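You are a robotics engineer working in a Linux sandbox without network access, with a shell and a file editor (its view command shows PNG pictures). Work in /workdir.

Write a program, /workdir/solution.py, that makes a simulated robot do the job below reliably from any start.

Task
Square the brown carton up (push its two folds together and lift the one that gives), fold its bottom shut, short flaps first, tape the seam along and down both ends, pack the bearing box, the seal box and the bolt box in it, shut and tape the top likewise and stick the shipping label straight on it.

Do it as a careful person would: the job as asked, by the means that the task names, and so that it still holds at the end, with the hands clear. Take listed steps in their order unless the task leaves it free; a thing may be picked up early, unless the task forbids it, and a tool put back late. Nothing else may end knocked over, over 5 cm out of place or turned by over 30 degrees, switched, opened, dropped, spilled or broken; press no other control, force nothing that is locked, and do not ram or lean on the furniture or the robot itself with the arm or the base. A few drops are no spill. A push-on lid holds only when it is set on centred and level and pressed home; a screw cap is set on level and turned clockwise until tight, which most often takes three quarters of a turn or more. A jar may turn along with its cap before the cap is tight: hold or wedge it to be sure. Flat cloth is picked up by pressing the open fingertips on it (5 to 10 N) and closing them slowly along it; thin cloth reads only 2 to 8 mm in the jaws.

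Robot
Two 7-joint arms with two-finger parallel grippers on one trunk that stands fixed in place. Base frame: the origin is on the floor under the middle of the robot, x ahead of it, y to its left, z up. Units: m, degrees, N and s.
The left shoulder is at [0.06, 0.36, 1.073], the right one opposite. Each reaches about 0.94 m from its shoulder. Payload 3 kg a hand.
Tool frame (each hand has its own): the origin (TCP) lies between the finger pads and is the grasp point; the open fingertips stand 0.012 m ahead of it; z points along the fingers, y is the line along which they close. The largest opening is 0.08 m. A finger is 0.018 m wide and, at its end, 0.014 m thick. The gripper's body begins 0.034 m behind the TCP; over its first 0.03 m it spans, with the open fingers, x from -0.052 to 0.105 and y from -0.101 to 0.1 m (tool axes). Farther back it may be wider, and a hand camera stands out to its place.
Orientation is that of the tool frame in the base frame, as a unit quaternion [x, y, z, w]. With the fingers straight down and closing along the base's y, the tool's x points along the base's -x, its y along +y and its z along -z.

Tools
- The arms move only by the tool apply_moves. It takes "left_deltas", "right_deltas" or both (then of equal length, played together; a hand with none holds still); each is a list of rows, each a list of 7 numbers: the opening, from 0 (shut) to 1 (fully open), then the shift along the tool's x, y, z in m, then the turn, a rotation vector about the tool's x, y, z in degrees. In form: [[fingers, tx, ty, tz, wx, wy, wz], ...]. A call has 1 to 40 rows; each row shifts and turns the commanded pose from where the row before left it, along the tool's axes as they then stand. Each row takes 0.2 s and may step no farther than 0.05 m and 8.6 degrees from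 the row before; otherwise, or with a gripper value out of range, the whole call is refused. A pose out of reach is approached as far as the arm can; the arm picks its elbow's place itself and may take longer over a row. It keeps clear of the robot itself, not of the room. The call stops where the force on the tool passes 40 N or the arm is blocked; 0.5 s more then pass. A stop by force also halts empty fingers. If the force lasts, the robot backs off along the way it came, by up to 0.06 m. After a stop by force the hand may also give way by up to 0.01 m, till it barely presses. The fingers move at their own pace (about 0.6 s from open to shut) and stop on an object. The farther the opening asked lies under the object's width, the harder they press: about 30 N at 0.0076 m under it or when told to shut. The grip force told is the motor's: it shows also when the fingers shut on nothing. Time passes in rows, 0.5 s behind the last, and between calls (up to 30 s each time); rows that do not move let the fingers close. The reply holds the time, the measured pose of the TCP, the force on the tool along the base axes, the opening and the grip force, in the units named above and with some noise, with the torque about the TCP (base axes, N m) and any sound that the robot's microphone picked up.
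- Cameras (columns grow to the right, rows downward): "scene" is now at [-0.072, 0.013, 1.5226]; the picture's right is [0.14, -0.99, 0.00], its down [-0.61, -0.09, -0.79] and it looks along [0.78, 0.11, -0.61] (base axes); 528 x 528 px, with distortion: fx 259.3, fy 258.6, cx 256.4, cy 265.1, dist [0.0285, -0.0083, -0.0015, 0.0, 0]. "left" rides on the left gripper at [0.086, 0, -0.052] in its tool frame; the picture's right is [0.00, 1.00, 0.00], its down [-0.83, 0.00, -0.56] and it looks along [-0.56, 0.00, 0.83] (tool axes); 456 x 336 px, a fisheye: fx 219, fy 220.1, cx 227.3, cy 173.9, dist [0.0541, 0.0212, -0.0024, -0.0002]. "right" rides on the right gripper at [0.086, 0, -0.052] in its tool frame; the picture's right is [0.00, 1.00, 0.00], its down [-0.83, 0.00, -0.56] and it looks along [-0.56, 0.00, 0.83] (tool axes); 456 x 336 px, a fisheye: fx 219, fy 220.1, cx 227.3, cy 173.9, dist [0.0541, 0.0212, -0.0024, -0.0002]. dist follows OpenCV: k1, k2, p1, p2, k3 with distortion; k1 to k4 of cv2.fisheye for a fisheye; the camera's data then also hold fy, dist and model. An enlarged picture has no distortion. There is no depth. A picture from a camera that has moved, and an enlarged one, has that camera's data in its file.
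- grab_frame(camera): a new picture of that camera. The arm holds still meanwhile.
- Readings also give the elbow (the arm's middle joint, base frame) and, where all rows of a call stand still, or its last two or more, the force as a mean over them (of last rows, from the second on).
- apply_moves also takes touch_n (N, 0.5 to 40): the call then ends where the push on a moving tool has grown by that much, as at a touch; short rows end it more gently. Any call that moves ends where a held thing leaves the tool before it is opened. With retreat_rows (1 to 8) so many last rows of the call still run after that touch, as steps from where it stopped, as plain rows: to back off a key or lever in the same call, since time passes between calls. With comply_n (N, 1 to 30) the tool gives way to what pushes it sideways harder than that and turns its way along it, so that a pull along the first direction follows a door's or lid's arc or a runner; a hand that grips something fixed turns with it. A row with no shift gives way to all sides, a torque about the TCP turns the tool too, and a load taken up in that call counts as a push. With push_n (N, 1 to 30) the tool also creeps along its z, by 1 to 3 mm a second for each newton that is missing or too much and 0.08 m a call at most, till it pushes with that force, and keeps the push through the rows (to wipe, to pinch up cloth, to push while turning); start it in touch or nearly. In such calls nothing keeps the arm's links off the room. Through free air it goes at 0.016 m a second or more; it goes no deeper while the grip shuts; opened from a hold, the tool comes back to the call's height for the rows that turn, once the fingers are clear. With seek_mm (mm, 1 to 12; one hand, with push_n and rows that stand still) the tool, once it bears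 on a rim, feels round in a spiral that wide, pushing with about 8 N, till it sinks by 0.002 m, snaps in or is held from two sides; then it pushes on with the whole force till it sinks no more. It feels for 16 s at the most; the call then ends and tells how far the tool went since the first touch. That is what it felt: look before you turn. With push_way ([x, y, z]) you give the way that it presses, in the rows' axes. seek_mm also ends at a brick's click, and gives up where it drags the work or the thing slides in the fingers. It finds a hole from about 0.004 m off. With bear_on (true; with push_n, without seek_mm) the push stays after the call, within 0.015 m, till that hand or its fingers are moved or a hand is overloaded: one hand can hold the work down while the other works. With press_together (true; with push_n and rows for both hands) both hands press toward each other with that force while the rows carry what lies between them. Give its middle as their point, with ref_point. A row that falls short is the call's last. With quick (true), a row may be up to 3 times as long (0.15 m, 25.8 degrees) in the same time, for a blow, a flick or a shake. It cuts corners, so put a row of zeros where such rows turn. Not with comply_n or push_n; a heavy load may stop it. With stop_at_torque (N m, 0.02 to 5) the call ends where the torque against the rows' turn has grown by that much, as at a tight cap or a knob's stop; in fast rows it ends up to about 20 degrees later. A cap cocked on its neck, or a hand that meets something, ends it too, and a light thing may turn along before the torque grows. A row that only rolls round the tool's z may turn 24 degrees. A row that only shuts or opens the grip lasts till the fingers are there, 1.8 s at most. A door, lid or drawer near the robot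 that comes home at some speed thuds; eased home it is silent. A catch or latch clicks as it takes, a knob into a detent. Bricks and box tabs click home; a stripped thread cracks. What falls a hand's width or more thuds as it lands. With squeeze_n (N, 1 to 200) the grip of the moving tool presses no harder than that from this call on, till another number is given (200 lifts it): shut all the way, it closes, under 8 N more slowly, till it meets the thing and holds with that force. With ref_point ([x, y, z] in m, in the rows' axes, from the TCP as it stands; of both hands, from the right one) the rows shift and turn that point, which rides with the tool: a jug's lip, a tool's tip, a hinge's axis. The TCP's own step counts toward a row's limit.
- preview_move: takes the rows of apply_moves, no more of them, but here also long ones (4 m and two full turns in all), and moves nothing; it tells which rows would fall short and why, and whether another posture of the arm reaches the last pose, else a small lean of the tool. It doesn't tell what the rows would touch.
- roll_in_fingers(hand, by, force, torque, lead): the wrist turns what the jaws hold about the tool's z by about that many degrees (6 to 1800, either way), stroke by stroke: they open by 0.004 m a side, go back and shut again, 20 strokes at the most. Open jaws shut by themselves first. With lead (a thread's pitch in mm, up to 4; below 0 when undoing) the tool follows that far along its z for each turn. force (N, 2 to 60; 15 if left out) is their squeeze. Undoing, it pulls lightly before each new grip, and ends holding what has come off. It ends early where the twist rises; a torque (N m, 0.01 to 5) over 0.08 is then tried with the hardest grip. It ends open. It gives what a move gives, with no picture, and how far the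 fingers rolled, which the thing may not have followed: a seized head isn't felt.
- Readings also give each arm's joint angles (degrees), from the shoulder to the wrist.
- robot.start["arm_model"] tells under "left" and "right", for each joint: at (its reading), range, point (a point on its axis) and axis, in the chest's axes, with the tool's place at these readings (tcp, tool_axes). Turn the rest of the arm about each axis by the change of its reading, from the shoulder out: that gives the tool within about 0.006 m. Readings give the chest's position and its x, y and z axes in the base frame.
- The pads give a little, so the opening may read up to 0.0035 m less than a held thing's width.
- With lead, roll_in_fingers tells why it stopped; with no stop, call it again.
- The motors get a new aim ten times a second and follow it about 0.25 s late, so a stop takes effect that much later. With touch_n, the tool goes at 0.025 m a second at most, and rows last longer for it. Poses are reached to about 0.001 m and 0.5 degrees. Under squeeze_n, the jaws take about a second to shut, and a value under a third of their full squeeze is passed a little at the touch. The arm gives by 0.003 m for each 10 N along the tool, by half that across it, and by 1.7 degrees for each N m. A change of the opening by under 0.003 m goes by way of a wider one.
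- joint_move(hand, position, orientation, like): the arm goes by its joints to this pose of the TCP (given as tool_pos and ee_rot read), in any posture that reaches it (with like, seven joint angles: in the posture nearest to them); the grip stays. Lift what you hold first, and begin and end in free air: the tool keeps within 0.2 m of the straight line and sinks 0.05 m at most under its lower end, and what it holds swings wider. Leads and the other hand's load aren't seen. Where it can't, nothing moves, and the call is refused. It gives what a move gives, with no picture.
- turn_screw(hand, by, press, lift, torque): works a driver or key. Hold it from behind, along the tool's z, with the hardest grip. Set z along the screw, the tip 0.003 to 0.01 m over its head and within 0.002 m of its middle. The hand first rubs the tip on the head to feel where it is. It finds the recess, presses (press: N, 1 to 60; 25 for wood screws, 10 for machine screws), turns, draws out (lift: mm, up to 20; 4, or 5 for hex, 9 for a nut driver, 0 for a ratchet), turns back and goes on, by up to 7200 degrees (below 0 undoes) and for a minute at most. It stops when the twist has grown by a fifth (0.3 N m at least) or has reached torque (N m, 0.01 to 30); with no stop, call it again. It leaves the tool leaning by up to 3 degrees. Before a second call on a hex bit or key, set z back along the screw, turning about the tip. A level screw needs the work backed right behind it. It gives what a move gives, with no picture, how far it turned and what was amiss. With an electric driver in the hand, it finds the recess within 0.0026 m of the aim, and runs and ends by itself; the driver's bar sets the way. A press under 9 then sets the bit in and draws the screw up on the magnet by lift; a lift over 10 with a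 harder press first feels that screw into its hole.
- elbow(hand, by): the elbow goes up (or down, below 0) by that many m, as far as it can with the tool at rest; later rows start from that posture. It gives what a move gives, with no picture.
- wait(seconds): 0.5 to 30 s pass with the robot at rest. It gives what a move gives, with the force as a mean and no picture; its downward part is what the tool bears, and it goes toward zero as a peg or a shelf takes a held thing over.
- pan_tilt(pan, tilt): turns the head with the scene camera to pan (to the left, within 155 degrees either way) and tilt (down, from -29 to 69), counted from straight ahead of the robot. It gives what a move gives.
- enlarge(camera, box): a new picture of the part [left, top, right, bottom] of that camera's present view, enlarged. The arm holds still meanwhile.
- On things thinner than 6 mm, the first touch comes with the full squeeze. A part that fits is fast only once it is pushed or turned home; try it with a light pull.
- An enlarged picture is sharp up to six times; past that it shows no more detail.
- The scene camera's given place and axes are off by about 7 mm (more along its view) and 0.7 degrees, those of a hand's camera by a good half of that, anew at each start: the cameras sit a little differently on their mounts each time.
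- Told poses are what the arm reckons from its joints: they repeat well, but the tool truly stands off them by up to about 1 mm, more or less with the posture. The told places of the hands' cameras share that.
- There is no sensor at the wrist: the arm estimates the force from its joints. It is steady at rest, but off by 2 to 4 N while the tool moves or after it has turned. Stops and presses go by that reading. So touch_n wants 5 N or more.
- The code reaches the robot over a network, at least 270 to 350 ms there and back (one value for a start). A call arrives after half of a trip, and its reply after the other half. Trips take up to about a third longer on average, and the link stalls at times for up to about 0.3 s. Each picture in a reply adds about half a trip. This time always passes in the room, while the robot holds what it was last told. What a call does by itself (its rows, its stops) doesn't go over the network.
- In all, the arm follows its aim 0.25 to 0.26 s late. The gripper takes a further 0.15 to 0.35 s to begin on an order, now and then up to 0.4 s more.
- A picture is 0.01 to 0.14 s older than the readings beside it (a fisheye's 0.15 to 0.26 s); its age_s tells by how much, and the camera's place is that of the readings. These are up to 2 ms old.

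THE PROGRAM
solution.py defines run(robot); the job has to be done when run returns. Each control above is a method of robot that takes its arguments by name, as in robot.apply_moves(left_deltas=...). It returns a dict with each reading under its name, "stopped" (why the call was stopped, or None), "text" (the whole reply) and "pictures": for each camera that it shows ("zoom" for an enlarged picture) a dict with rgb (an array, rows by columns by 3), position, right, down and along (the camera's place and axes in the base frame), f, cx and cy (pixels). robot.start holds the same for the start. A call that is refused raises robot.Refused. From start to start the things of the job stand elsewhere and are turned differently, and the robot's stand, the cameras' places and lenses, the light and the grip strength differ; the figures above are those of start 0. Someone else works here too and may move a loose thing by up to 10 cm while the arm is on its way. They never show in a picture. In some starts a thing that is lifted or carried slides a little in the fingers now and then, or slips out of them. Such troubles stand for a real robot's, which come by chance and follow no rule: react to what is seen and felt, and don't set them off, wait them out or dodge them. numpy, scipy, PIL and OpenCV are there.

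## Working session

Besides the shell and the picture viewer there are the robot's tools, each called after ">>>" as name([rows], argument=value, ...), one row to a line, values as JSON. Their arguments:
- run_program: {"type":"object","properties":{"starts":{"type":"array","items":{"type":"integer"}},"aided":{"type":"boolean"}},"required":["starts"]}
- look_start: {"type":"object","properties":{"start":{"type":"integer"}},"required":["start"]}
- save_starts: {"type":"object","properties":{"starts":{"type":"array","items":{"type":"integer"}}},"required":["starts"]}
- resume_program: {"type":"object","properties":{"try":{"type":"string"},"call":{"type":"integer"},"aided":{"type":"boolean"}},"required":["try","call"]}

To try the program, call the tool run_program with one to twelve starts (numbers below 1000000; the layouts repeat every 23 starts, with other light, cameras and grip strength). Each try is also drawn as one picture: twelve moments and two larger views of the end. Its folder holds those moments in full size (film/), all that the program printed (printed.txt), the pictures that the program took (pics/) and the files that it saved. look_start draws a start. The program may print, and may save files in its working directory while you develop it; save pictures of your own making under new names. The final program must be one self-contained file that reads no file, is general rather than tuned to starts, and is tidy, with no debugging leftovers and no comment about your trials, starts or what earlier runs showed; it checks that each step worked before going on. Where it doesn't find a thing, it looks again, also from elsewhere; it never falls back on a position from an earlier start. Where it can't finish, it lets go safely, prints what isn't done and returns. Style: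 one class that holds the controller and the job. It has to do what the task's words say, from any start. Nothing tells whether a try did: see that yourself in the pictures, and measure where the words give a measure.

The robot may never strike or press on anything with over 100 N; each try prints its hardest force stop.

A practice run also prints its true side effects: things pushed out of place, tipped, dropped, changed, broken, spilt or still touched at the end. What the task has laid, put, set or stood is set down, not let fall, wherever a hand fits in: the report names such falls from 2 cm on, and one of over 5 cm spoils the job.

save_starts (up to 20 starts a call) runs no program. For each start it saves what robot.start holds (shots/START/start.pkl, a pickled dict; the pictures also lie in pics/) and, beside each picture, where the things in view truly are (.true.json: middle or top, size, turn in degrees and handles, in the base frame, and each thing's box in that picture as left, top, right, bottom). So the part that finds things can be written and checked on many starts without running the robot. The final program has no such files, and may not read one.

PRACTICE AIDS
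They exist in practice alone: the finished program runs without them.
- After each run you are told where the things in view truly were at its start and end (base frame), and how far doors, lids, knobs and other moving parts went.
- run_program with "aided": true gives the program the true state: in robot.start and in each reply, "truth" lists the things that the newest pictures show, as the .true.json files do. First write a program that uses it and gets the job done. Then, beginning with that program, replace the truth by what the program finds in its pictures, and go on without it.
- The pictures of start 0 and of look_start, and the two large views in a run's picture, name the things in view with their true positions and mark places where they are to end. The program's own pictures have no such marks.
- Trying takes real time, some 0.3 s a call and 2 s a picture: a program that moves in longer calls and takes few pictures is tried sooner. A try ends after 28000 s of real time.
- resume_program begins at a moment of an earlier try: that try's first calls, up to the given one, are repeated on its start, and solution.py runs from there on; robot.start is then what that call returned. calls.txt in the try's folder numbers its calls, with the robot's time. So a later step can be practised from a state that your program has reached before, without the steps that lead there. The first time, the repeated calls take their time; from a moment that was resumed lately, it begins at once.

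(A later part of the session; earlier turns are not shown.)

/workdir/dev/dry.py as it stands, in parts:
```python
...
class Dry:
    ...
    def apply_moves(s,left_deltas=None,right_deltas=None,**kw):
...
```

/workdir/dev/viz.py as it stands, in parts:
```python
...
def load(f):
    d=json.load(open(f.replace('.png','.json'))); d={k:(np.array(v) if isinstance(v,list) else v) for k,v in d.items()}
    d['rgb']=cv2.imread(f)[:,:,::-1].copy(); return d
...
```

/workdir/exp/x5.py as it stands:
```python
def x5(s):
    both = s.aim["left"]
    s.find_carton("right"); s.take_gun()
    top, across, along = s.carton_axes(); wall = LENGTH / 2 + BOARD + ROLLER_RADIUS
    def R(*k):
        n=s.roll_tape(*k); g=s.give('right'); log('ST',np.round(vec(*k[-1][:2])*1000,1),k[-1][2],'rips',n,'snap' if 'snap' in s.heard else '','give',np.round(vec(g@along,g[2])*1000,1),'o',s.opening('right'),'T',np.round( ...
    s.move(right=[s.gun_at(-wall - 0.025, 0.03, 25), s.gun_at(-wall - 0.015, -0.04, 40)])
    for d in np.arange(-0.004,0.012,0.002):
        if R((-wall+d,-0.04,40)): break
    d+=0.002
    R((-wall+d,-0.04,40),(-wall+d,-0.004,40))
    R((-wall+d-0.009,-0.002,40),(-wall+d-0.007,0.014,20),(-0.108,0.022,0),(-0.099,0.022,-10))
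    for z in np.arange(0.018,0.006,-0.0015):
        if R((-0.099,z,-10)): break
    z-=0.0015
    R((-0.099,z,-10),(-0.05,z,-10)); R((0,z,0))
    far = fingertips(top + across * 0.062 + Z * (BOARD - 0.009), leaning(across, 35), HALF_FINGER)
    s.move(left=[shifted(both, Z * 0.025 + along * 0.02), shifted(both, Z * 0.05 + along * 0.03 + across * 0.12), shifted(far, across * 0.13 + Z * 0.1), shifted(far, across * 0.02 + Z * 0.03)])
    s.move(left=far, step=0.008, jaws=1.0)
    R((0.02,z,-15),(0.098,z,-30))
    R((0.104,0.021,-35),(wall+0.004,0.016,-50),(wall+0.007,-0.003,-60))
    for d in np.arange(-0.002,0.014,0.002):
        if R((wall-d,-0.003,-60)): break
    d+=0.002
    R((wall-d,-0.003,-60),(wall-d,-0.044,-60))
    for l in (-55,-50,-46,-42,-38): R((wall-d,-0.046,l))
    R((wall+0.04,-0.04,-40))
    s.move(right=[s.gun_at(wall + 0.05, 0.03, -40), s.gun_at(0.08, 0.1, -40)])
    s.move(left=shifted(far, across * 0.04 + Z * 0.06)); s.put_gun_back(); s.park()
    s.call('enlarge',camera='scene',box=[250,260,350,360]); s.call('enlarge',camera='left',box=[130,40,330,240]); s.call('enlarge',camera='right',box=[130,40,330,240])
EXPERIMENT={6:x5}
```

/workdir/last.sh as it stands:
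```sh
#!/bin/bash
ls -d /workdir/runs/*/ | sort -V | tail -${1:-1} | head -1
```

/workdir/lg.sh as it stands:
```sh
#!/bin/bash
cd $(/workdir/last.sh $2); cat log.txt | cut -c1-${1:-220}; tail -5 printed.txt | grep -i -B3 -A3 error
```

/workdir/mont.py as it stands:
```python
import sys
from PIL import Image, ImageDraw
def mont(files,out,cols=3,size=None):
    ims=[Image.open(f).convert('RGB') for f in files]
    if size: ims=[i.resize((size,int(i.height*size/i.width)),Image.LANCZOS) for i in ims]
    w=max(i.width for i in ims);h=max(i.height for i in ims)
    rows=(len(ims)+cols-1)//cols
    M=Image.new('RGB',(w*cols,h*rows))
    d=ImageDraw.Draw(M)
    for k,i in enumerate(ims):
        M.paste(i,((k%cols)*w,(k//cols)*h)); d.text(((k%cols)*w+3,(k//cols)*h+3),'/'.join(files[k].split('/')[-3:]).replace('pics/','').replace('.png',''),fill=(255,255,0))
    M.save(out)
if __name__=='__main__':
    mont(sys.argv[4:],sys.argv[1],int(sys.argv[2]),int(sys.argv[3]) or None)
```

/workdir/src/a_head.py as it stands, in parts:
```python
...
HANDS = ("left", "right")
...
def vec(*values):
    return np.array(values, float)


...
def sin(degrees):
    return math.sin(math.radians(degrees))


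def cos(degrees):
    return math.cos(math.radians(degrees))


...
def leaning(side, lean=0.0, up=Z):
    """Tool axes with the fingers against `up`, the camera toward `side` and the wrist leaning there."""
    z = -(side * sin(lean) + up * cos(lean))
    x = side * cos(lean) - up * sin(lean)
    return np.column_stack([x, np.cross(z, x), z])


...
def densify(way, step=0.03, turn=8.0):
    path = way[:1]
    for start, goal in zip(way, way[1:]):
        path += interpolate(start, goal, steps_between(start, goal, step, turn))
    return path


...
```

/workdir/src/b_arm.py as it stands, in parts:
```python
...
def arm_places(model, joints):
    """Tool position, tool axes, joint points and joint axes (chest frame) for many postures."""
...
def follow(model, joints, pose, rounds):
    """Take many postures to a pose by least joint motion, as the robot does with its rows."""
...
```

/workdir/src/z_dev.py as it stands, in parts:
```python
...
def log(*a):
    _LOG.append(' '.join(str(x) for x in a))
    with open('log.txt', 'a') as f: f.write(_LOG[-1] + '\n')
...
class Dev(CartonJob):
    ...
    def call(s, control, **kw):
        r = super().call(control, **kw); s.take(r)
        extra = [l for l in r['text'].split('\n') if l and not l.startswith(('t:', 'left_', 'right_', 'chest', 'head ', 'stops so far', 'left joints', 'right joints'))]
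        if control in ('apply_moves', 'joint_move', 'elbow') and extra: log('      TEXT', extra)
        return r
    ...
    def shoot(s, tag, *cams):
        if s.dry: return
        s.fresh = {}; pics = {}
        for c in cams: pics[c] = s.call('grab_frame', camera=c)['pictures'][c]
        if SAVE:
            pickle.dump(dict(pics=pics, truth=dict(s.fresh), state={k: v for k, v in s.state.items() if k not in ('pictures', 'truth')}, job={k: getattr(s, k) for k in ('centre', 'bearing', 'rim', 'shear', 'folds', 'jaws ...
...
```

```bash
cd /workdir; ./lg.sh 150 | grep -E "^ST|FAIL|TEXT|stand|gun in"; ls $(./last.sh)/pics | tail -4
```

```text
    stand [ 0.6608 -0.065   0.    ] 65.22485943116808 z [0.816 0.917 0.917] shear 87.5 folds [90.1 90.1 89.8 89.8]
    gun in hand: handle [ 0.0605 -0.      0.0016] centre [-0.0336  0.0165  0.0007]
ST [-124.6  -40. ] 40 rips 0  give [0.1 0.5] o 0.022 T -0.13
ST [-122.6  -40. ] 40 rips 0  give [-0.2  0.5] o 0.022 T -0.18
ST [-120.6  -40. ] 40 rips 0  give [-0.7  0.1] o 0.022 T -0.47
      TEXT ['heard: rip']
ST [-118.6  -40. ] 40 rips 1  give [-1.8  0.3] o 0.022 T -0.7
      TEXT ['heard: rip']
ST [-116.6   -4. ] 40 rips 1  give [-1.2 -1. ] o 0.0223 T -0.75
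ST [-99.  22.] -10 rips 0  give [ 0.2 -0.3] o 0.022 T 0.07
ST [-99.  18.] -10 rips 0  give [0.5 0.4] o 0.022 T 0.03
ST [-99.   16.5] -10 rips 0  give [0.7 0.3] o 0.022 T 0.04
ST [-99.  15.] -10 rips 0  give [0.7 0.1] o 0.022 T 0.1
      TEXT ['heard: rip']
ST [-99.   13.5] -10 rips 1  give [0.9 1.1] o 0.022 T 0.06
      TEXT ['heard: rip, rip']
ST [-50.  12.] -10 rips 2  give [0.2 2.5] o 0.022 T -0.09
      TEXT ['heard: rip']
ST [ 0. 12.] 0 rips 1  give [-0.3  2.5] o 0.022 T 0.11
      TEXT ['heard: rip, rip, rip, rip, rip']
ST [98. 12.] -30 rips 5  give [0.5 2.1] o 0.022 T -0.07
ST [127.6  -3. ] -60 rips 0  give [0.5 1.3] o 0.022 T 0.25
ST [122.6  -3. ] -60 rips 0  give [0.3 1.3] o 0.022 T 0.26
ST [120.6  -3. ] -60 rips 0  give [0.5 0.8] o 0.022 T 0.28
ST [118.6  -3. ] -60 rips 0  give [0.7 1.5] o 0.022 T 0.26
ST [116.6  -3. ] -60 rips 0  give [1.5 1.2] o 0.022 T 0.59
      TEXT ['heard: rip']
ST [114.6  -3. ] -60 rips 1  give [2.2 0.9] o 0.022 T 0.67
      TEXT ['heard: rip']
ST [112.6 -44. ] -60 rips 1  give [1.8 1.3] o 0.022 T 0.83
ST [112.6 -46. ] -55 rips 0  give [1.2 1.8] o 0.022 T 0.83
ST [112.6 -46. ] -50 rips 0  give [1.1 1.3] o 0.022 T 0.77
ST [112.6 -46. ] -46 rips 0  give [0.7 0.8] o 0.0223 T 0.56
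      TEXT ['heard: snap']
ST [112.6 -46. ] -42 rips 0 snap give [0.9 1.7] o 0.0223 T 0.63
ST [112.6 -46. ] -38 rips 0  give [1.9 1.8] o 0.0223 T 0.72
ST [160.6 -40. ] -40 rips 0  give [0.5 1.5] o 0.0223 T 0.32
183_zoom.json
183_zoom.png
184_zoom.json
184_zoom.png
```

```bash
cd /workdir; d=$(./last.sh); ls $d/pics | tail -8; python3 mont.py /tmp/m.png 3 500 $d/pics/182_zoom.png $d/pics/183_zoom.png $d/pics/184_zoom.png; tail -5 $d/printed.txt
```

```text
135_right.json
135_right.png
182_zoom.json
182_zoom.png
183_zoom.json
183_zoom.png
184_zoom.json
184_zoom.png
```

View /tmp/m.png

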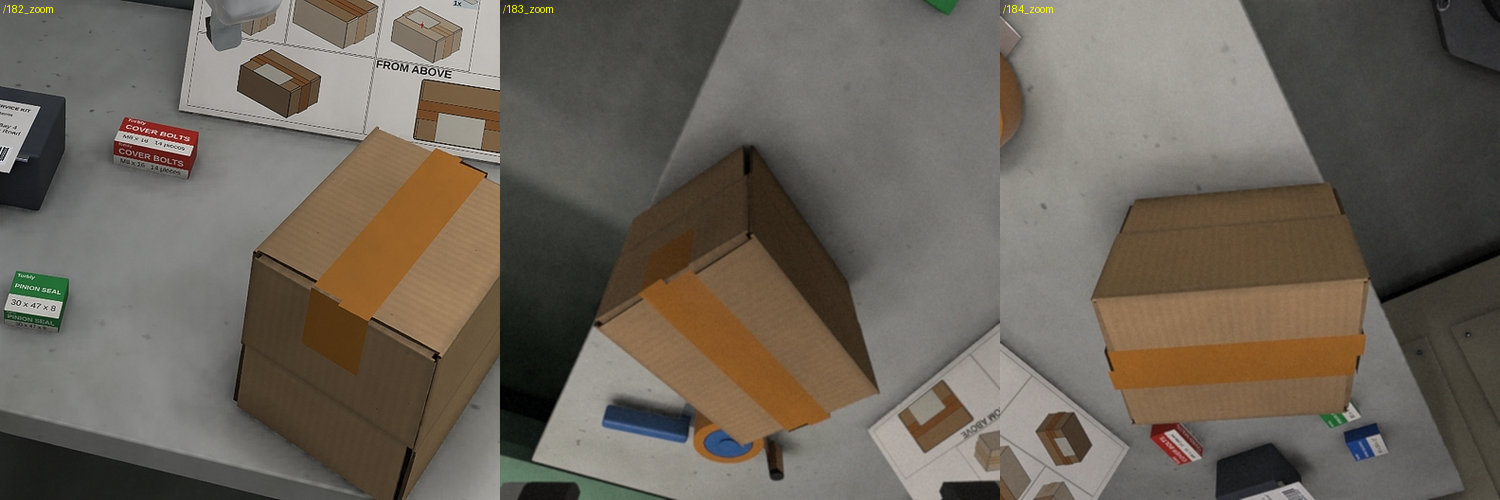

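```bash
cd /workdir; sed -i 's/^def x5(s):/def x5(s):\n    def rt(*st):\n        s.heard.clear(); s.move(right=[s.gun_at(*k) for k in st], step=0.002, turn=2); return s.heard.count("rip")\n    s.roll_tape=rt/' exp/x5.py
python3 - <<'E'
t=open('/workdir/exp/x5.py').read()
t=t.replace("    s.call('enlarge',camera='scene'","    s.shoot('end','scene',*HANDS); log('TRUTH',[(k,v) for k,v in s.fresh.items() if 'wall' not in k and 'flap' not in k and 'box' not in k])\n    s.call('enlarge',camera='scene'")
open('/workdir/exp/x5.py','w').write(t)
E
./build.py --from 51 6 --to 6 --exp exp/x5.py --nosave --quiet
```

```text
resume 051_start9 call ['89', '225.3', 's', 'apply_moves']
```

>>> resume_program(try="051_start9", call=89, aided=true)

```text
start 9: the program crashed; ended at 405 s after 63 calls; force stops 0; side effects: none; picture: runs/054_start9/film.png
truly, at the start (base frame, m): bearing box middle [0.65, 0.34, 0.752], turned -93.0 degrees; brown carton inside top [0.685, 0.06, 0.818], turned -90.0 degrees; seal box middle [0.66, 0.24, 0.75], turned -86.0 degrees; bolt box middle [0.91, 0.175, 0.757], turned -93.0 degrees; shipping label middle [0.815, 0.335, 0.815], turned -90.0 degrees; brown carton back bottom flap middle [0.641, -0.09, 0.751], turned to 0.0 degrees (shut 90.0, open 0.0); brown carton right bottom flap middle [0.645, -0.12, 0.744], turned to -0.0 degrees (shut 90.0, open 0.0); brown carton front bottom flap middle [0.641, 0.06, 0.742], turned to 0.0 degrees (shut 90.0, open 0.0); brown carton left bottom flap middle [0.645, 0.09, 0.748], turned to 0.0 degrees (shut 90.0, open 0.0); brown carton back wall middle [0.73, -0.09, 0.751], turned to 178.0 degrees (shut 90.0, open 0.0); brown carton left wall middle [0.73, 0.09, 0.748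], turned to 2.0 degrees (shut 90.0, open 0.0); brown carton back top flap middle [0.819, -0.09, 0.751], turned to 0.0 degrees (shut 90.0, open 0.0); brown carton front top flap middle [0.819, 0.06, 0.742], turned to 0.0 degrees (shut 90.0, open 0.0); brown carton left top flap middle [0.815, 0.09, 0.748], turned to 0.0 degrees (shut 90.0, open 0.0); blue tape gun middle [0.754, -0.356, 0.769], turned 10.0 degrees
truly, at the end (base frame, m): brown carton middle [0.627, -0.135, 0.866], turned -25.0 degrees; bearing box middle [0.65, 0.34, 0.752], turned -93.0 degrees; brown carton inside top [0.659, -0.065, 0.911], turned -25.0 degrees; seal box middle [0.66, 0.24, 0.75], turned -86.0 degrees; bolt box middle [0.91, 0.175, 0.757], turned -93.0 degrees; shipping label middle [0.815, 0.335, 0.815], turned -90.0 degrees; brown carton front bottom flap middle [0.643, -0.1, 0.917], turned to 90.2 degrees (shut 90.0, open 0.0); brown carton left bottom flap middle [0.599, -0.039, 0.913], turned to 89.8 degrees (shut 90.0, open 0.0); brown carton back bottom flap middle [0.681, -0.033, 0.917], turned to 90.2 degrees (shut 90.0, open 0.0); brown carton left wall middle [0.565, -0.022, 0.866], turned to 87.5 degrees (shut 90.0, open 0.0); brown carton right bottom flap middle [0.725, -0.094, 0.913], turned to 89.8 degrees (shut 90.0, open 0.0); brown carton back wall middle [0.697, 0.002, 0.866], turned to 92.5 degrees (shut 90.0, open 0.0); brown carton right wall middle [0.759, -0.111, 0.866], turned to 87.5 degrees (shut 90.0, open 0.0); brown carton front top flap middle [0.628, -0.134, 0.778], turned to 1.3 degrees (shut 90.0, open 0.0); brown carton left top flap middle [0.565, -0.022, 0.782], turned to 0.0 degrees (shut 90.0, open 0.0); brown carton back top flap middle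 [0.697, 0.002, 0.778], turned to -1.0 degrees (shut 90.0, open 0.0)
truly, parts that move: brown carton back bottom flap turns from 90 (shut) to 0 (open) degrees: 0 at the start, 0 to 90.3 on the way, 90.2 at the end; brown carton right bottom flap turns from 90 (shut) to 0 (open) degrees: -0 at the start, -0 to 89.9 on the way, 89.8 at the end; brown carton front bottom flap turns from 90 (shut) to 0 (open) degrees: 0 at the start, 0 to 90.3 on the way, 90.2 at the end; brown carton left bottom flap turns from 90 (shut) to 0 (open) degrees: 0 at the start, 0 to 90 on the way, 89.8 at the end; brown carton back wall turns from 90 (shut) to 0 (open) degrees: 178 at the start, 92.5 to 178 on the way, 92.5 at the end; brown carton left wall turns from 90 (shut) to 0 (open) degrees: 2 at the start, 2 to 87.5 on the way, 87.5 at the end; brown carton back top flap turns from 90 (shut) to 0 (open) degrees: 0 at the start, -1 to 0 on the way, -1 at the end; brown carton front top flap turns from 90 (shut) to 0 (open) degrees: 0 at the start, 0 to 5.2 on the way, 1.3 at the end
Traceback (most recent call last):
  File "solution.py", line 945, in run
    pickle.dump({k: v for k, v in job.__dict__.items() if k not in SKIP}, open(f'state_{min(i, LAST) + 1}_{job.state["t"]}.pkl', 'wb'))
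    ~~~~~~~~~~~^^^^^^^^^^^^^^^^^^^^^^^^^^^^^^^^^^^^^^^^^^^^^^^^^^^^^^^^^^^^^^^^^^^^^^^^^^^^^^^^^^^^^^^^^^^^^^^^^^^^^^^^^^^^^^^^^^^^^^^^
AttributeError: Can't get local object 'x5.<locals>.rt'
```

```bash
cd /workdir; ./lg.sh 1500 | grep -E "^ST|FAIL|TRUTH"
```

```text
ST [-124.6  -40. ] 40 rips 0  give [-0.1  0.8] o 0.022 T -0.15
ST [-122.6  -40. ] 40 rips 0  give [0.1 0.9] o 0.022 T -0.25
ST [-120.6  -40. ] 40 rips 0  give [-0.7  0.7] o 0.022 T -0.54
ST [-118.6  -40. ] 40 rips 1  give [-1.7  0.4] o 0.022 T -0.64
ST [-116.6   -4. ] 40 rips 2  give [-1.2 -0.6] o 0.0223 T -0.75
ST [-99.  22.] -10 rips 0  give [ 1.2 -0.9] o 0.022 T 0.05
ST [-99.  18.] -10 rips 0  give [ 1.7 -0.8] o 0.022 T 0.07
ST [-99.   16.5] -10 rips 0  give [ 1.6 -0.9] o 0.022 T 0.08
ST [-99.  15.] -10 rips 0  give [ 1.9 -0.3] o 0.022 T 0.07
ST [-99.   13.5] -10 rips 1  give [2. 1.] o 0.022 T 0.01
ST [-50.  12.] -10 rips 2  give [0.3 2.2] o 0.022 T -0.2
ST [ 0. 12.] 0 rips 2  give [-0.2  2.3] o 0.022 T 0.26
ST [98. 12.] -30 rips 6  give [-0.9  0. ] o 0.022 T -0.53
ST [127.6  -3. ] -60 rips 0  give [-0.  -2.3] o 0.022 T 0.29
ST [122.6  -3. ] -60 rips 0  give [-0.1 -2.2] o 0.022 T 0.28
ST [120.6  -3. ] -60 rips 0  give [ 0.1 -2.6] o 0.022 T 0.27
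ST [118.6  -3. ] -60 rips 0  give [ 0.4 -2. ] o 0.022 T 0.37
ST [116.6  -3. ] -60 rips 1  give [ 1.1 -2.7] o 0.022 T 0.79
ST [114.6 -44. ] -60 rips 2  give [ 1.4 -2.8] o 0.022 T 0.65
ST [114.6 -46. ] -55 rips 0  give [ 0.7 -2.2] o 0.022 T 0.84
ST [114.6 -46. ] -50 rips 0  give [ 0.4 -2.9] o 0.022 T 0.54
ST [114.6 -46. ] -46 rips 0  give [ 0.6 -2.9] o 0.022 T 0.79
ST [114.6 -46. ] -42 rips 0 snap give [ 0.5 -2.8] o 0.0223 T 0.8
ST [114.6 -46. ] -38 rips 0  give [ 0.9 -2.9] o 0.0223 T 0.81
ST [160.6 -40. ] -40 rips 0  give [ 0.2 -4.3] o 0.0223 T 0.32
TRUTH [('brown carton', {'name': 'brown carton', 'centre': [0.627, -0.135, 0.866], 'size': [0.21, 0.101, 0.004], 'yaw': -25.0, 'tilt': 90, 'foot_top_z': [0.816, 0.917]}), ('brown carton inside', {'name': 'brown carton inside', 'top': [0.659, -0.065, 0.911], 'size': [0.198, 0.138], 'yaw': -25.0}), ('shipping label', {'name': 'shipping label', 'centre': [0.815, 0.335, 0.815], 'size': [0.076, 0.114, 0.0], 'yaw': -90.0, 'tilt': 0, 'foot_top_z': [0.814, 0.816]})]
```

```bash
cd /workdir; ./lg.sh 170 | sed -n '20,75p' | grep -v "heard" | grep -v "^ST"; ls $(./last.sh); tail -30 $(./last.sh)/calls.txt | head -5
```

```text
  rt:953               t260 | r [ 896 -174  990] e[ 0.6 -0.3  0.7] F[-2 -2 -5] o22 
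  rt:953               t260 | r [ 895 -174  990] e[ 1.3 -1.1  0.4] F[-2 -4 -3] o22 
  rt:953               t265 | r [ 892 -173 1025] e[ 0.7 -1.2 -0.6] F[-2 -3 -5] o22 
  rt:953               t289 | r [ 752 -107 1116] e[-1.   0.7 -0.9] F[-6 -1 -1] o22 
  rt:953               t290 | r [ 751 -106 1112] e[-1.4  0.9 -0.8] F[-8  0  0] o22 
  rt:953               t291 | r [ 751 -107 1110] e[-1.4  0.6 -0.9] F[-7 -2 -1] o22 
  rt:953               t292 | r [ 751 -106 1109] e[-1.6  0.9 -0.3] F[-7 -2 -1] o22 
  rt:953               t293 | r [ 751 -106 1109] e[-1.8  0.9  1. ] F[-6 -1  4] o22 
  rt:953               t299 | r [ 708  -87 1109] e[-0.3  0.1  2.2] F[-4 -2 14] o22 
  rt:953               t302 | r [ 691  -79 1106] e[ 0.  -0.3  2.3] F[-6 -2 13] o22 
  x5:971               t307 | l [696   9 955] e[ 0.7 -0.2 -1.4] F[-3  8  6] o36 
  x5:972               t309 | l [688  -8 934] e[1.  1.3 7.6] F[-3 12 22] o80 
  rt:953               t331 | r [ 519    0 1097] e[ 0.8 -0.4  0. ] F[-8 -1  9] o22 
  rt:953               t347 | r [ 422   44 1027] e[-0.2 -0.6 -2.3] F[-7  0  1] o22 
  rt:953               t348 | r [ 427   42 1027] e[-0.2 -0.6 -2.2] F[-5 -1  1] o22 
  rt:953               t349 | r [ 428   42 1027] e[-0.2 -0.1 -2.6] F[-6 -2  2] o22 
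  rt:953               t350 | r [ 430   41 1028] e[-0.6 -0.3 -2. ] F[-7  0  0] o22 
  rt:953               t351 | r [ 431   40 1027] e[-1.2  0.  -2.7] F[-9 -1  3] o22 
  rt:953               t357 | r [433  40 986] e[-1.4  0.3 -2.8] F[-9  2  3] o22 
  rt:953               t359 | r [443  36 996] e[-0.6  0.4 -2.2] F[-10   0   2] o22 
  rt:953               t362 | r [ 454   30 1005] e[-0.6 -0.2 -2.9] F[-9 -1  1] o22 
  rt:953               t364 | r [ 462   26 1013] e[-0.8 -0.2 -2.9] F[-8  0  0] o22 
  rt:953               t366 | r [ 472   22 1020] e[-0.6 -0.1 -2.8] F[-10  -1   0] o22 
  rt:953               t369 | r [ 482   17 1026] e[-0.9  0.1 -2.9] F[-10   3   0] o22 
calls.txt
film
film.png
log.txt
pics
printed.txt
solution.py
state_6_225.3.pkl
state_7_401.7.pkl
123 340.0 s apply_moves
124 346.7 s apply_moves
125 348.1 s apply_moves
126 349.2 s apply_moves
127 350.4 s apply_moves
```

```bash
cd /workdir; cat > solution.py <<'E'
import numpy as np
from scipy.spatial.transform import Rotation as R
def run(robot):
    s=robot.start
    def P(s): return np.array(s['right_tool_pos']),R.from_quat(s['right_ee_rot'])
    def go(row,n,tag):
        nonlocal s
        p,r=P(s); t=s['t']; s=robot.apply_moves(right_deltas=[[1,*row]]*n); q,u=P(s)
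        print(tag,np.round(r.inv().apply(q-p)*1000,1),np.round((r.inv()*u).as_rotvec(degrees=True),2),'want',np.array(row)*n,'dt',round(s['t']-t,1))
    go([-0.01,0,0,0,0,0],2,'pre')
    go([-0.00014,0,0,0,0,0],40,'a')
    go([-0.00014,0,0,0,0,0],40,'a')
    go([-0.00044,0,0,0,0,0],40,'a')
    go([-0.00104,0,0,0,0,0],40,'a')
    go([0,0,0,0,0,2],2,'pre')
    go([0,0,0,0,0,0.14],40,'r')
    go([0,0,0,0,0,0.14],40,'r')
    go([0,0,0,0,0,0.44],40,'r')
E
```

```text
(no output)
```

>>> run_program(starts=[9], aided=true)

```text
start 9: the program ran to its end; ended at 65 s after 9 calls; force stops 0; side effects: none; picture: runs/055_start9/film.png
truly, at the start (base frame, m): bearing box middle [0.65, 0.34, 0.752], turned -93.0 degrees; brown carton inside top [0.685, 0.06, 0.818], turned -90.0 degrees; seal box middle [0.66, 0.24, 0.75], turned -86.0 degrees; bolt box middle [0.91, 0.175, 0.757], turned -93.0 degrees; shipping label middle [0.815, 0.335, 0.815], turned -90.0 degrees; brown carton back bottom flap middle [0.641, -0.09, 0.751], turned to 0.0 degrees (shut 90.0, open 0.0); brown carton right bottom flap middle [0.645, -0.12, 0.744], turned to -0.0 degrees (shut 90.0, open 0.0); brown carton front bottom flap middle [0.641, 0.06, 0.742], turned to 0.0 degrees (shut 90.0, open 0.0); brown carton left bottom flap middle [0.645, 0.09, 0.748], turned to 0.0 degrees (shut 90.0, open 0.0); brown carton back wall middle [0.73, -0.09, 0.751], turned to 178.0 degrees (shut 90.0, open 0.0); brown carton left wall middle [0.73, 0.09, 0.748], turned to 2.0 degrees (shut 90.0, open 0.0); brown carton back top flap middle [0.819, -0.09, 0.751], turned to 0.0 degrees (shut 90.0, open 0.0); brown carton front top flap middle [0.819, 0.06, 0.742], turned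 to 0.0 degrees (shut 90.0, open 0.0); brown carton left top flap middle [0.815, 0.09, 0.748], turned to 0.0 degrees (shut 90.0, open 0.0); blue tape gun middle [0.754, -0.356, 0.769], turned 10.0 degrees
truly, at the end (base frame, m): bearing box middle [0.65, 0.34, 0.752], turned -93.0 degrees; brown carton inside top [0.685, 0.06, 0.818], turned -90.0 degrees; seal box middle [0.66, 0.24, 0.75], turned -86.0 degrees; bolt box middle [0.91, 0.175, 0.757], turned -93.0 degrees; shipping label middle [0.815, 0.335, 0.815], turned -90.0 degrees; brown carton back bottom flap middle [0.641, -0.09, 0.751], turned to 0.0 degrees (shut 90.0, open 0.0); brown carton right bottom flap middle [0.645, -0.12, 0.744], turned to -0.0 degrees (shut 90.0, open 0.0); brown carton back wall middle [0.73, -0.09, 0.751], turned to 178.0 degrees (shut 90.0, open 0.0); brown carton front bottom flap middle [0.641, 0.06, 0.742], turned to 0.0 degrees (shut 90.0, open 0.0); brown carton left bottom flap middle [0.645, 0.09, 0.748], turned to 0.0 degrees (shut 90.0, open 0.0); brown carton left wall middle [0.73, 0.09, 0.748], turned to 2.0 degrees (shut 90.0, open 0.0); brown carton back top flap middle [0.819, -0.09, 0.751], turned to 0.0 degrees (shut 90.0, open 0.0); brown carton front top flap middle [0.819, 0.06, 0.742], turned to 0.0 degrees (shut 90.0, open 0.0); brown carton left top flap middle [0.815, 0.09, 0.748], turned to 0.0 degrees (shut 90.0, open 0.0); blue tape gun middle [0.754, -0.356, 0.769], turned 10.0 degrees
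truly, parts that move: brown carton back bottom flap turns from 90 (shut) to 0 (open) degrees: 0 at the start, 0 to 0 on the way, 0 at the end; brown carton right bottom flap turns from 90 (shut) to 0 (open) degrees: -0 at the start, -0 to -0 on the way, -0 at the end; brown carton front bottom flap turns from 90 (shut) to 0 (open) degrees: 0 at the start, 0 to 0 on the way, 0 at the end; brown carton left bottom flap turns from 90 (shut) to 0 (open) degrees: 0 at the start, 0 to 0 on the way, 0 at the end; brown carton back wall turns from 90 (shut) to 0 (open) degrees: 178 at the start, 178 to 178 on the way, 178 at the end; brown carton left wall turns from 90 (shut) to 0 (open) degrees: 2 at the start, 2 to 2 on the way, 2 at the end; brown carton back top flap turns from 90 (shut) to 0 (open) degrees: 0 at the start, 0 to 0 on the way, 0 at the end; brown carton front top flap turns from 90 (shut) to 0 (open) degrees: 0 at the start, 0 to 0 on the way, 0 at the end
pre [-20.2  -0.6   0.3] [0.   0.11 0.  ] want [-0.02  0.    0.    0.    0.    0.  ] dt 1.1
a [-3.9  0.3 -0.1] [ 0.   -0.11  0.  ] want [-0.0056  0.      0.      0.      0.      0.    ] dt 8.9
a [-3.6  0.6 -0.2] [0. 0. 0.] want [-0.0056  0.      0.      0.      0.      0.    ] dt 8.9
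a [-16.5  -0.7   0.1] [0. 0. 0.] want [-0.0176  0.      0.      0.      0.      0.    ] dt 8.9
a [-39.7   0.6  -0.4] [0. 0. 0.] want [-0.0416  0.      0.      0.      0.      0.    ] dt 8.9
pre [0.1 0.2 0.1] [0.   0.   3.78] want [0 0 0 0 0 4] dt 1.3
r [-0.1  0.   0.2] [0.   0.   5.51] want [0.  0.  0.  0.  0.  5.6] dt 8.9
r [-0.  -0.2 -0.2] [-0.11  0.01  6.11] want [0.  0.  0.  0.  0.  5.6] dt 8.9
r [-0.   0.2 -0.1] [-0.02 -0.13 17.37] want [ 0.   0.   0.   0.   0.  17.6] dt 8.8
```

```bash
cd /workdir; cat $(./last.sh)/printed.txt; grep -E "rt:|roll_t|tape_seam|x5:" runs/053_start9/log.txt | sed -n '12,22p' | cut -c1-120
```

```text
pre [-20.2  -0.6   0.3] [0.   0.11 0.  ] want [-0.02  0.    0.    0.    0.    0.  ] dt 1.1
a [-3.9  0.3 -0.1] [ 0.   -0.11  0.  ] want [-0.0056  0.      0.      0.      0.      0.    ] dt 8.9
a [-3.6  0.6 -0.2] [0. 0. 0.] want [-0.0056  0.      0.      0.      0.      0.    ] dt 8.9
a [-16.5  -0.7   0.1] [0. 0. 0.] want [-0.0176  0.      0.      0.      0.      0.    ] dt 8.9
a [-39.7   0.6  -0.4] [0. 0. 0.] want [-0.0416  0.      0.      0.      0.      0.    ] dt 8.9
pre [0.1 0.2 0.1] [0.   0.   3.78] want [0 0 0 0 0 4] dt 1.3
r [-0.1  0.   0.2] [0.   0.   5.51] want [0.  0.  0.  0.  0.  5.6] dt 8.9
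r [-0.  -0.2 -0.2] [-0.11  0.01  6.11] want [0.  0.  0.  0.  0.  5.6] dt 8.9
r [-0.   0.2 -0.1] [-0.02 -0.13 17.37] want [ 0.   0.   0.   0.   0.  17.6] dt 8.8
```

```bash
cd /workdir; cat dev/e27.py; cat dev/dry.py | head -70; grep -n -i "plate" dev/*.py | head
```

```text
def run(robot):
    b=B(robot); real=not hasattr(type(robot),'report')
    Lc=A(0.815,0.335,0.815); u=X
    b.go(left=(A(0.6,0.3,1.05),down(-60))); b.scene_zoom(A(1.1,0.0,0.84),45)
    R=rot(Y,-45)@down(90); tip=Lc-u*(0.057-0.015)
    P=lambda d:tip_pose(tip+d,R)
    b.jm('left',*P(A(-0.04,0,0.1)),[65,49,-62,115,116,23,12]); b.go(left=P(A(-0.04,0,0)),gl=0.3); b.arms(); chk(b,'before')
    b.go(right=[(A(0.55,-0.2,1.12),down(70)),cam_pose(A(0.76,-0.02,1.03),Lc-u*0.05+Z*0.02,-Y)]); chk(b,'look')
    look=lambda d=0:b.hzoom('right',Lc-u*0.04+Z*0.02+d,45)
    b.go(left=P(0),v=0.01); look(); b.grip('left',0); chk(b,'pinched'); look()
    for d in(A(-0.01,0,0.005),A(-0.02,0,0.02),A(-0.03,0,0.05),A(-0.05,0,0.09)):
        b.go(left=P(d),v=0.005); chk(b,str(d)); look(d/2)
        if real: print(b.truth['shipping label'],b.truth['label feeder'])
"""kinematic stand-in for the robot: min-norm tracking + clearances"""
import sys; sys.path.insert(0,'/workdir/dev')
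import numpy as np, pickle
from scipy.spatial.transform import Rotation as Rot
from kin import ARM
HS=('left','right')
def step(arm,q,p,R,its=5):
    for i in range(its):
        a,B,Pt,Ax=arm.fk(q,True)
        e=np.r_[p-a,0.3*Rot.from_matrix(R@B.T).as_rotvec()]
        if np.linalg.norm(e)<2e-5: break
        J=np.vstack([np.cross(Ax,a-Pt).T,0.3*Ax.T]); w=np.ones(7)
        for k in range(3):
            d=np.degrees((J*w).T@np.linalg.solve((J*w)@J.T+1e-4*np.eye(6),e))
            bad=((q+d<arm.rng[:,0])|(q+d>arm.rng[:,1]))&(w>0)
            if not bad.any(): break
            w[bad]=0
        q=np.clip(q+d,arm.rng[:,0],arm.rng[:,1])
    a,B=arm.fk(q)
    return q,np.linalg.norm(p-a)+0.1*Rot.from_matrix(R@B.T).magnitude()
def balls(arm,q):
    p,R,P,Ax=arm.fk(q,True); out=[]
    seg=lambda a,b,r,n:[(*(a+(b-a)*k/(n-1)),r) for k in range(n)]
    out+=seg(P[0],P[2],0.07,4)+seg(P[3],P[4],0.065,7)+[(*P[3],0.09),(*P[6],0.055)]+seg(p-R[:,2]*0.13,p-R[:,2]*0.25,0.05,3)
    out+=seg(p+R@[0,-0.075,-0.065],p+R@[0,0.075,-0.065],0.033,5)+[(*(p+R@[0.09,0,-0.068]),0.024),(*(p+R@[-0.04,0,-0.064]),0.022)]
    return np.array(out)
class Refused(Exception): pass
class Dry:
    Refused=Refused; held=0.022
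    def __init__(s,q=None,start=9):
        st=pickle.load(open(f'/workdir/shots/{start}/start.pkl','rb'))
        s.q={h:np.array(q[h] if q else st[h+'_joint angles'],float) for h in HS}; s.g={h:1 for h in HS}; s.t=0
        s.cmd={h:ARM[h].fk(s.q[h]) for h in HS}; s.reset(); s.start=dict(s.reply(),arm_model=st['arm_model'])
    def reset(s): s.st=dict(lm=999,rm=999,lj=0,rj=0,lq4=999,rq4=999,ely=0,gap=9,err=0,lq6=999,rq6=999)
    def note(s):
        st=s.st
        for h in HS:
            a=ARM[h]; m=np.minimum(s.q[h]-a.rng[:,0],a.rng[:,1]-s.q[h])
            if m.min()<st[h[0]+'m']: st[h[0]+'m']=m.min(); st[h[0]+'j']=m.argmin()+1
            st[h[0]+'q4']=min(st[h[0]+'q4'],s.q[h][3]); st[h[0]+'q6']=min(st[h[0]+'q6'],s.q[h][5])
        st['ely']=max(st['ely'],ARM['left'].fk(s.q['left'],True)[2][3][1])
        a,b=[balls(ARM[h],s.q[h]) for h in HS]
        st['gap']=min(st['gap'],(np.linalg.norm(a[:,None,:3]-b[None,:,:3],axis=2)-a[:,None,3]-b[None,:,3]).min())
    def report(s,tag=''):
        t=s.st; o=f"{tag:14s} marg L{t['lm']:.0f}(j{t['lj']}) R{t['rm']:.0f}(j{t['rj']}) q4 {t['lq4']:.0f}/{t['rq4']:.0f} q6 {t['lq6']:.0f}/{t['rq6']:.0f} ely {t['ely']:.2f} gap {t['gap']*1000:.0f} err {t['err']*1000:.0f} | "+' '.join(str(np.round(s.q[h]).astype(int).tolist()).replace(' ','') for h in HS); s.reset(); return o
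    def reply(s):
        r={'t':s.t,'stopped':None,'text':'','chest position':[0,0,1.073],'chest axes':np.eye(3).tolist()}
        for h in HS:
            p,R,P,_=ARM[h].fk(s.q[h],True)
            r.update({h+'_tool_pos':p.tolist(),h+'_ee_rot':Rot.from_matrix(R).as_quat().tolist(),h+'_force':[0,0,0],h+'_torque':[0,0,0],h+'_opening':max(s.held,0.08*s.g[h]),h+'_grip_force':0,h+'_joint angles':s.q[h].tolist(),h+'_elbow':P[3].tolist()})
        return r
    def apply_moves(s,left_deltas=None,right_deltas=None,**kw):
        rows={h:d for h,d in zip(HS,(left_deltas,right_deltas)) if d}
        for i in range(len(next(iter(rows.values())))):
            for h,d in rows.items():
                r=d[i]; assert np.linalg.norm(r[1:4])<=0.0501 and np.linalg.norm(r[4:])<=8.61,('row too long',h,i,r)
                p,R=s.cmd[h]; s.cmd[h]=(p+R@r[1:4],R@Rot.from_rotvec(r[4:],degrees=True).as_matrix()); s.g[h]=r[0]
                s.q[h],e=step(ARM[h],s.q[h],*s.cmd[h]); s.st['err']=max(s.st['err'],e)
            s.note(); s.t+=0.2
        s.t+=0.9; return s.reply()
    def wait(s,seconds): s.t+=seconds; return s.reply()
    def elbow(s,hand,by):
        arm=ARM[hand]; z=lambda q:arm.fk(q,True)[2][3][2]; q=s.q[hand]; goal=z(q)+by
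        for k in range(150):
            a,B,Pt,Ax=arm.fk(q,True); n=np.linalg.svd(np.vstack([np.cross(Ax,a-Pt).T,Ax.T]))[2][-1]*2
            if (z(q+n)-z(q))*by<0: n=-n
            q2,e=step(arm,q+n,*s.cmd[hand])
            if (z(q2)-z(q))*np.sign(by)<2e-5 or e>1e-3 or arm.marg(q2)<2: break
            q=q2
            if (z(q)-goal)*by>=0: break
```

```bash
cd /workdir; grep -h -i -B3 "leant" runs/051_start9/log.txt | cut -c1-330; grep "jm left" runs/051_start9/log.txt | tail -12; python3 - <<'E'
import pickle,numpy as np
s=pickle.load(open('/workdir/shots/9/start.pkl','rb'))
for h in('left','right'):
    m=s['arm_model'][h]
    for k in m: print(h,k,np.round(np.array(m[k]),3).tolist())
E
```

```text
  pack_box:791         t423 | l [650 340 785] e[-0.5  0.1 -0.3] F[-3  7  0] o56 w87.5[-38.5,-38.4,0.3,0.0]
  pack_box:792         t427 | l [659 -51 979] e[0.  0.9 0.5] F[-3  6  1] o56 w87.5[-38.5,-38.4,0.3,0.0]
  pack_box:793         t431 | l [658 -51 781] e[-0.3  0.7  0.4] F[-4  6  3] o56 w87.5[-38.5,-38.4,0.3,0.0]
      TEXT ['the left forearm leant on something, up to 13 N']
  pack_box:794         t432 | l [660 -53 773] e[ 1.  -0.7  4.3] F[-4  6  0] o56 w87.5[-38.5,-38.4,0.3,0.0]
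      TEXT ['the left forearm leant on something, up to 13 N']
  pack_box:795         t434 | l [660 -52 773] e[ 0.9 -0.3  4. ] F[-4  6  3] o68 w87.5[-38.5,-38.4,0.3,0.0]
      TEXT ['the left forearm leant on something, up to 10 N']
--
    plan left [ 24  54 -12  52  -6  73 -97] margin 25 cpu 0.2
  pack_box:786         jm left [ 24  54 -12  52  -6  73 -97]
  pack_box:787         t518 | l [829 170 808] e[ 0.1 -0.1  0.2] F[-3  8  5] o65 w87.5[-38.4,-38.3,0.3,-0.0]
      TEXT ['the left forearm leant on something, up to 4 N']
  pack_box:788         t520 | l [829 170 769] e[-0.1 -0.4  0.7] F[-5  7  4] o65 w87.5[-38.4,-46.3,0.3,-0.0]
      TEXT ['the left forearm leant on something, up to 4 N']
  turn_upright:491     jm left [  42   31  -46   87   69   88 -140]
  spread_long_fl:589   jm left [ 15  18   6 102  15  56 -78]
  look_at:916          jm left [14 26 -9 80  5 86  5]
  pack_box:786         jm left [ 12  15  -4 114 -30  57 -67]
  look_at:916          jm left [15 26 -9 81  5 86  5]
  pack_box:786         jm left [ 18  22  -1 103 -26  68 -56]
  look_at:916          jm left [13 26 -7 81  5 86  6]
  drag_box:763         jm left [  12   58    2   57   -3   36 -179]
  look_at:916          jm left [ 27  28 -25  81  12  86   1]
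  pack_box:786         jm left [ 24  54 -12  52  -6  73 -97]
  raise_long_fla:603   jm left [  8  14   5 108  16  57 -87]
  fold_short_fla:535   jm left [  3  14   4 111  46  60 -19]
left at [-4.32, -27.76, 4.08, 153.15, 2.34, 54.55, -2.06]
left range [[-164.0, 164.0], [-99.0, 99.0], [-164.0, 164.0], [6.0, 174.0], [-164.0, 164.0], [-33.0, 179.0], [-209.0, 119.0]]
left point [[0.06, 0.36, 0.0], [0.06, 0.36, 0.0], [-0.087, 0.349, 0.28], [-0.014, 0.348, 0.318], [0.347, 0.358, 0.162], [0.347, 0.358, 0.162], [0.435, 0.361, 0.056]]
left axis [[0.0, 0.0, -1.0], [-0.075, 0.997, 0.0], [0.464, 0.035, -0.885], [-0.012, 0.999, 0.033], [-0.814, -0.029, 0.58], [-0.036, 0.999, 0.0], [-0.0, 0.0, 1.0]]Traceback (most recent call last):
    return bound(*args, **kwds)
numpy._core._exceptions._UFuncOutputCastingError: Cannot cast ufunc 'multiply' output from dtype('float64') to dtype('bool') with casting rule 'same_kind'

During handling of the above exception, another exception occurred:

Traceback (most recent call last):
  File "<stdin>", line 5, in <module>
numpy._core._exceptions._UFuncOutputCastingError: Cannot cast ufunc 'multiply' output from dtype('float64') to dtype('bool') with casting rule 'same_kind'
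```

```bash
cd /workdir; cat > /tmp/t.py <<'E'
import runpy,pickle,numpy as np
G={}; exec(open('/workdir/src/a_head.py').read()+open('/workdir/src/b_arm.py').read(),G); globals().update(G)
np.set_printoptions(precision=3,suppress=True)
s=pickle.load(open('/workdir/shots/9/start.pkl','rb')); m=s['arm_model']['left']; ch=np.array([0,0,1.073])
def case(q,way,edge):
    j=np.array([q],float)
    for p,R in densify(way): j,miss,_=follow(m,j,(p-ch,R),5)
    t,ta,P,A=arm_places(m,j); w=P[0,5]+ch; ay=A[0,5]; az=-A[0,4]; ax=np.cross(ay,az)
    print('q',j[0].round(),'wrist',w,'ax6',ay,'fore',az)
    for e in edge: print('   ',e,np.array([ax,ay,az])@(e-w))
q=[12,15,-4,114,-30,57,-67]; t,ta,_,_=arm_places(m,np.array([q],float)); a=(t[0]+ch,ta[0]); print(a)
case(q,[a,(vec(.659,-.051,.979),leaning(Y,-26)),(vec(.66,-.053,.776),leaning(Y,-26))],[vec(.66-.107,y,.8395+.075) for y in np.linspace(-.135,.015,7)])
q=[24,54,-12,52,-6,73,-97]; t,ta,_,_=arm_places(m,np.array([q],float)); a=(t[0]+ch,ta[0]); print(a)
case(q,[a,(vec(.829,.17,.785),a[1])],[vec(x,.015+.075*sin(38.4),.8435+.075*cos(38.4)) for x in np.linspace(.555,.765,8)])
E
python3 /tmp/t.py
```

```text
(array([0.652, 0.341, 0.979]), array([[ 0.047,  0.999,  0.029],
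       [ 0.898, -0.054,  0.436],
       [ 0.437,  0.006, -0.899]]))
q [ 37.  70.   5.  49. -25.  79. -42.] wrist [ 0.601 -0.085  0.991] ax6 [0.745 0.6   0.292] fore [ 0.656 -0.578 -0.485]
    [ 0.553 -0.135  0.914] [ 0.041 -0.088  0.034]
    [ 0.553 -0.11   0.914] [ 0.055 -0.073  0.02 ]
    [ 0.553 -0.085  0.914] [ 0.069 -0.058  0.005]
    [ 0.553 -0.06   0.914] [ 0.083 -0.043 -0.009]
    [ 0.553 -0.035  0.914] [ 0.096 -0.028 -0.023]
    [ 0.553 -0.01   0.914] [ 0.11  -0.013 -0.038]
    [0.553 0.015 0.914] [ 0.124  0.002 -0.052]
(array([0.825, 0.165, 0.974]), array([[ 0.419,  0.902,  0.105],
       [ 0.868, -0.432,  0.246],
       [ 0.267, -0.012, -0.964]]))
q [ 23.  70. -11.  51.  -6.  58. -94.] wrist [0.726 0.152 0.984] ax6 [0.357 0.895 0.267] fore [ 0.845 -0.187 -0.501]
    [0.555 0.062 0.902] [ 0.099 -0.164 -0.086]
    [0.585 0.062 0.902] [ 0.087 -0.153 -0.061]
    [0.615 0.062 0.902] [ 0.075 -0.142 -0.036]
    [0.645 0.062 0.902] [ 0.063 -0.131 -0.01 ]
    [0.675 0.062 0.902] [ 0.051 -0.121  0.015]
    [0.705 0.062 0.902] [ 0.039 -0.11   0.04 ]
    [0.735 0.062 0.902] [ 0.027 -0.099  0.066]
    [0.765 0.062 0.902] [ 0.015 -0.089  0.091]
```

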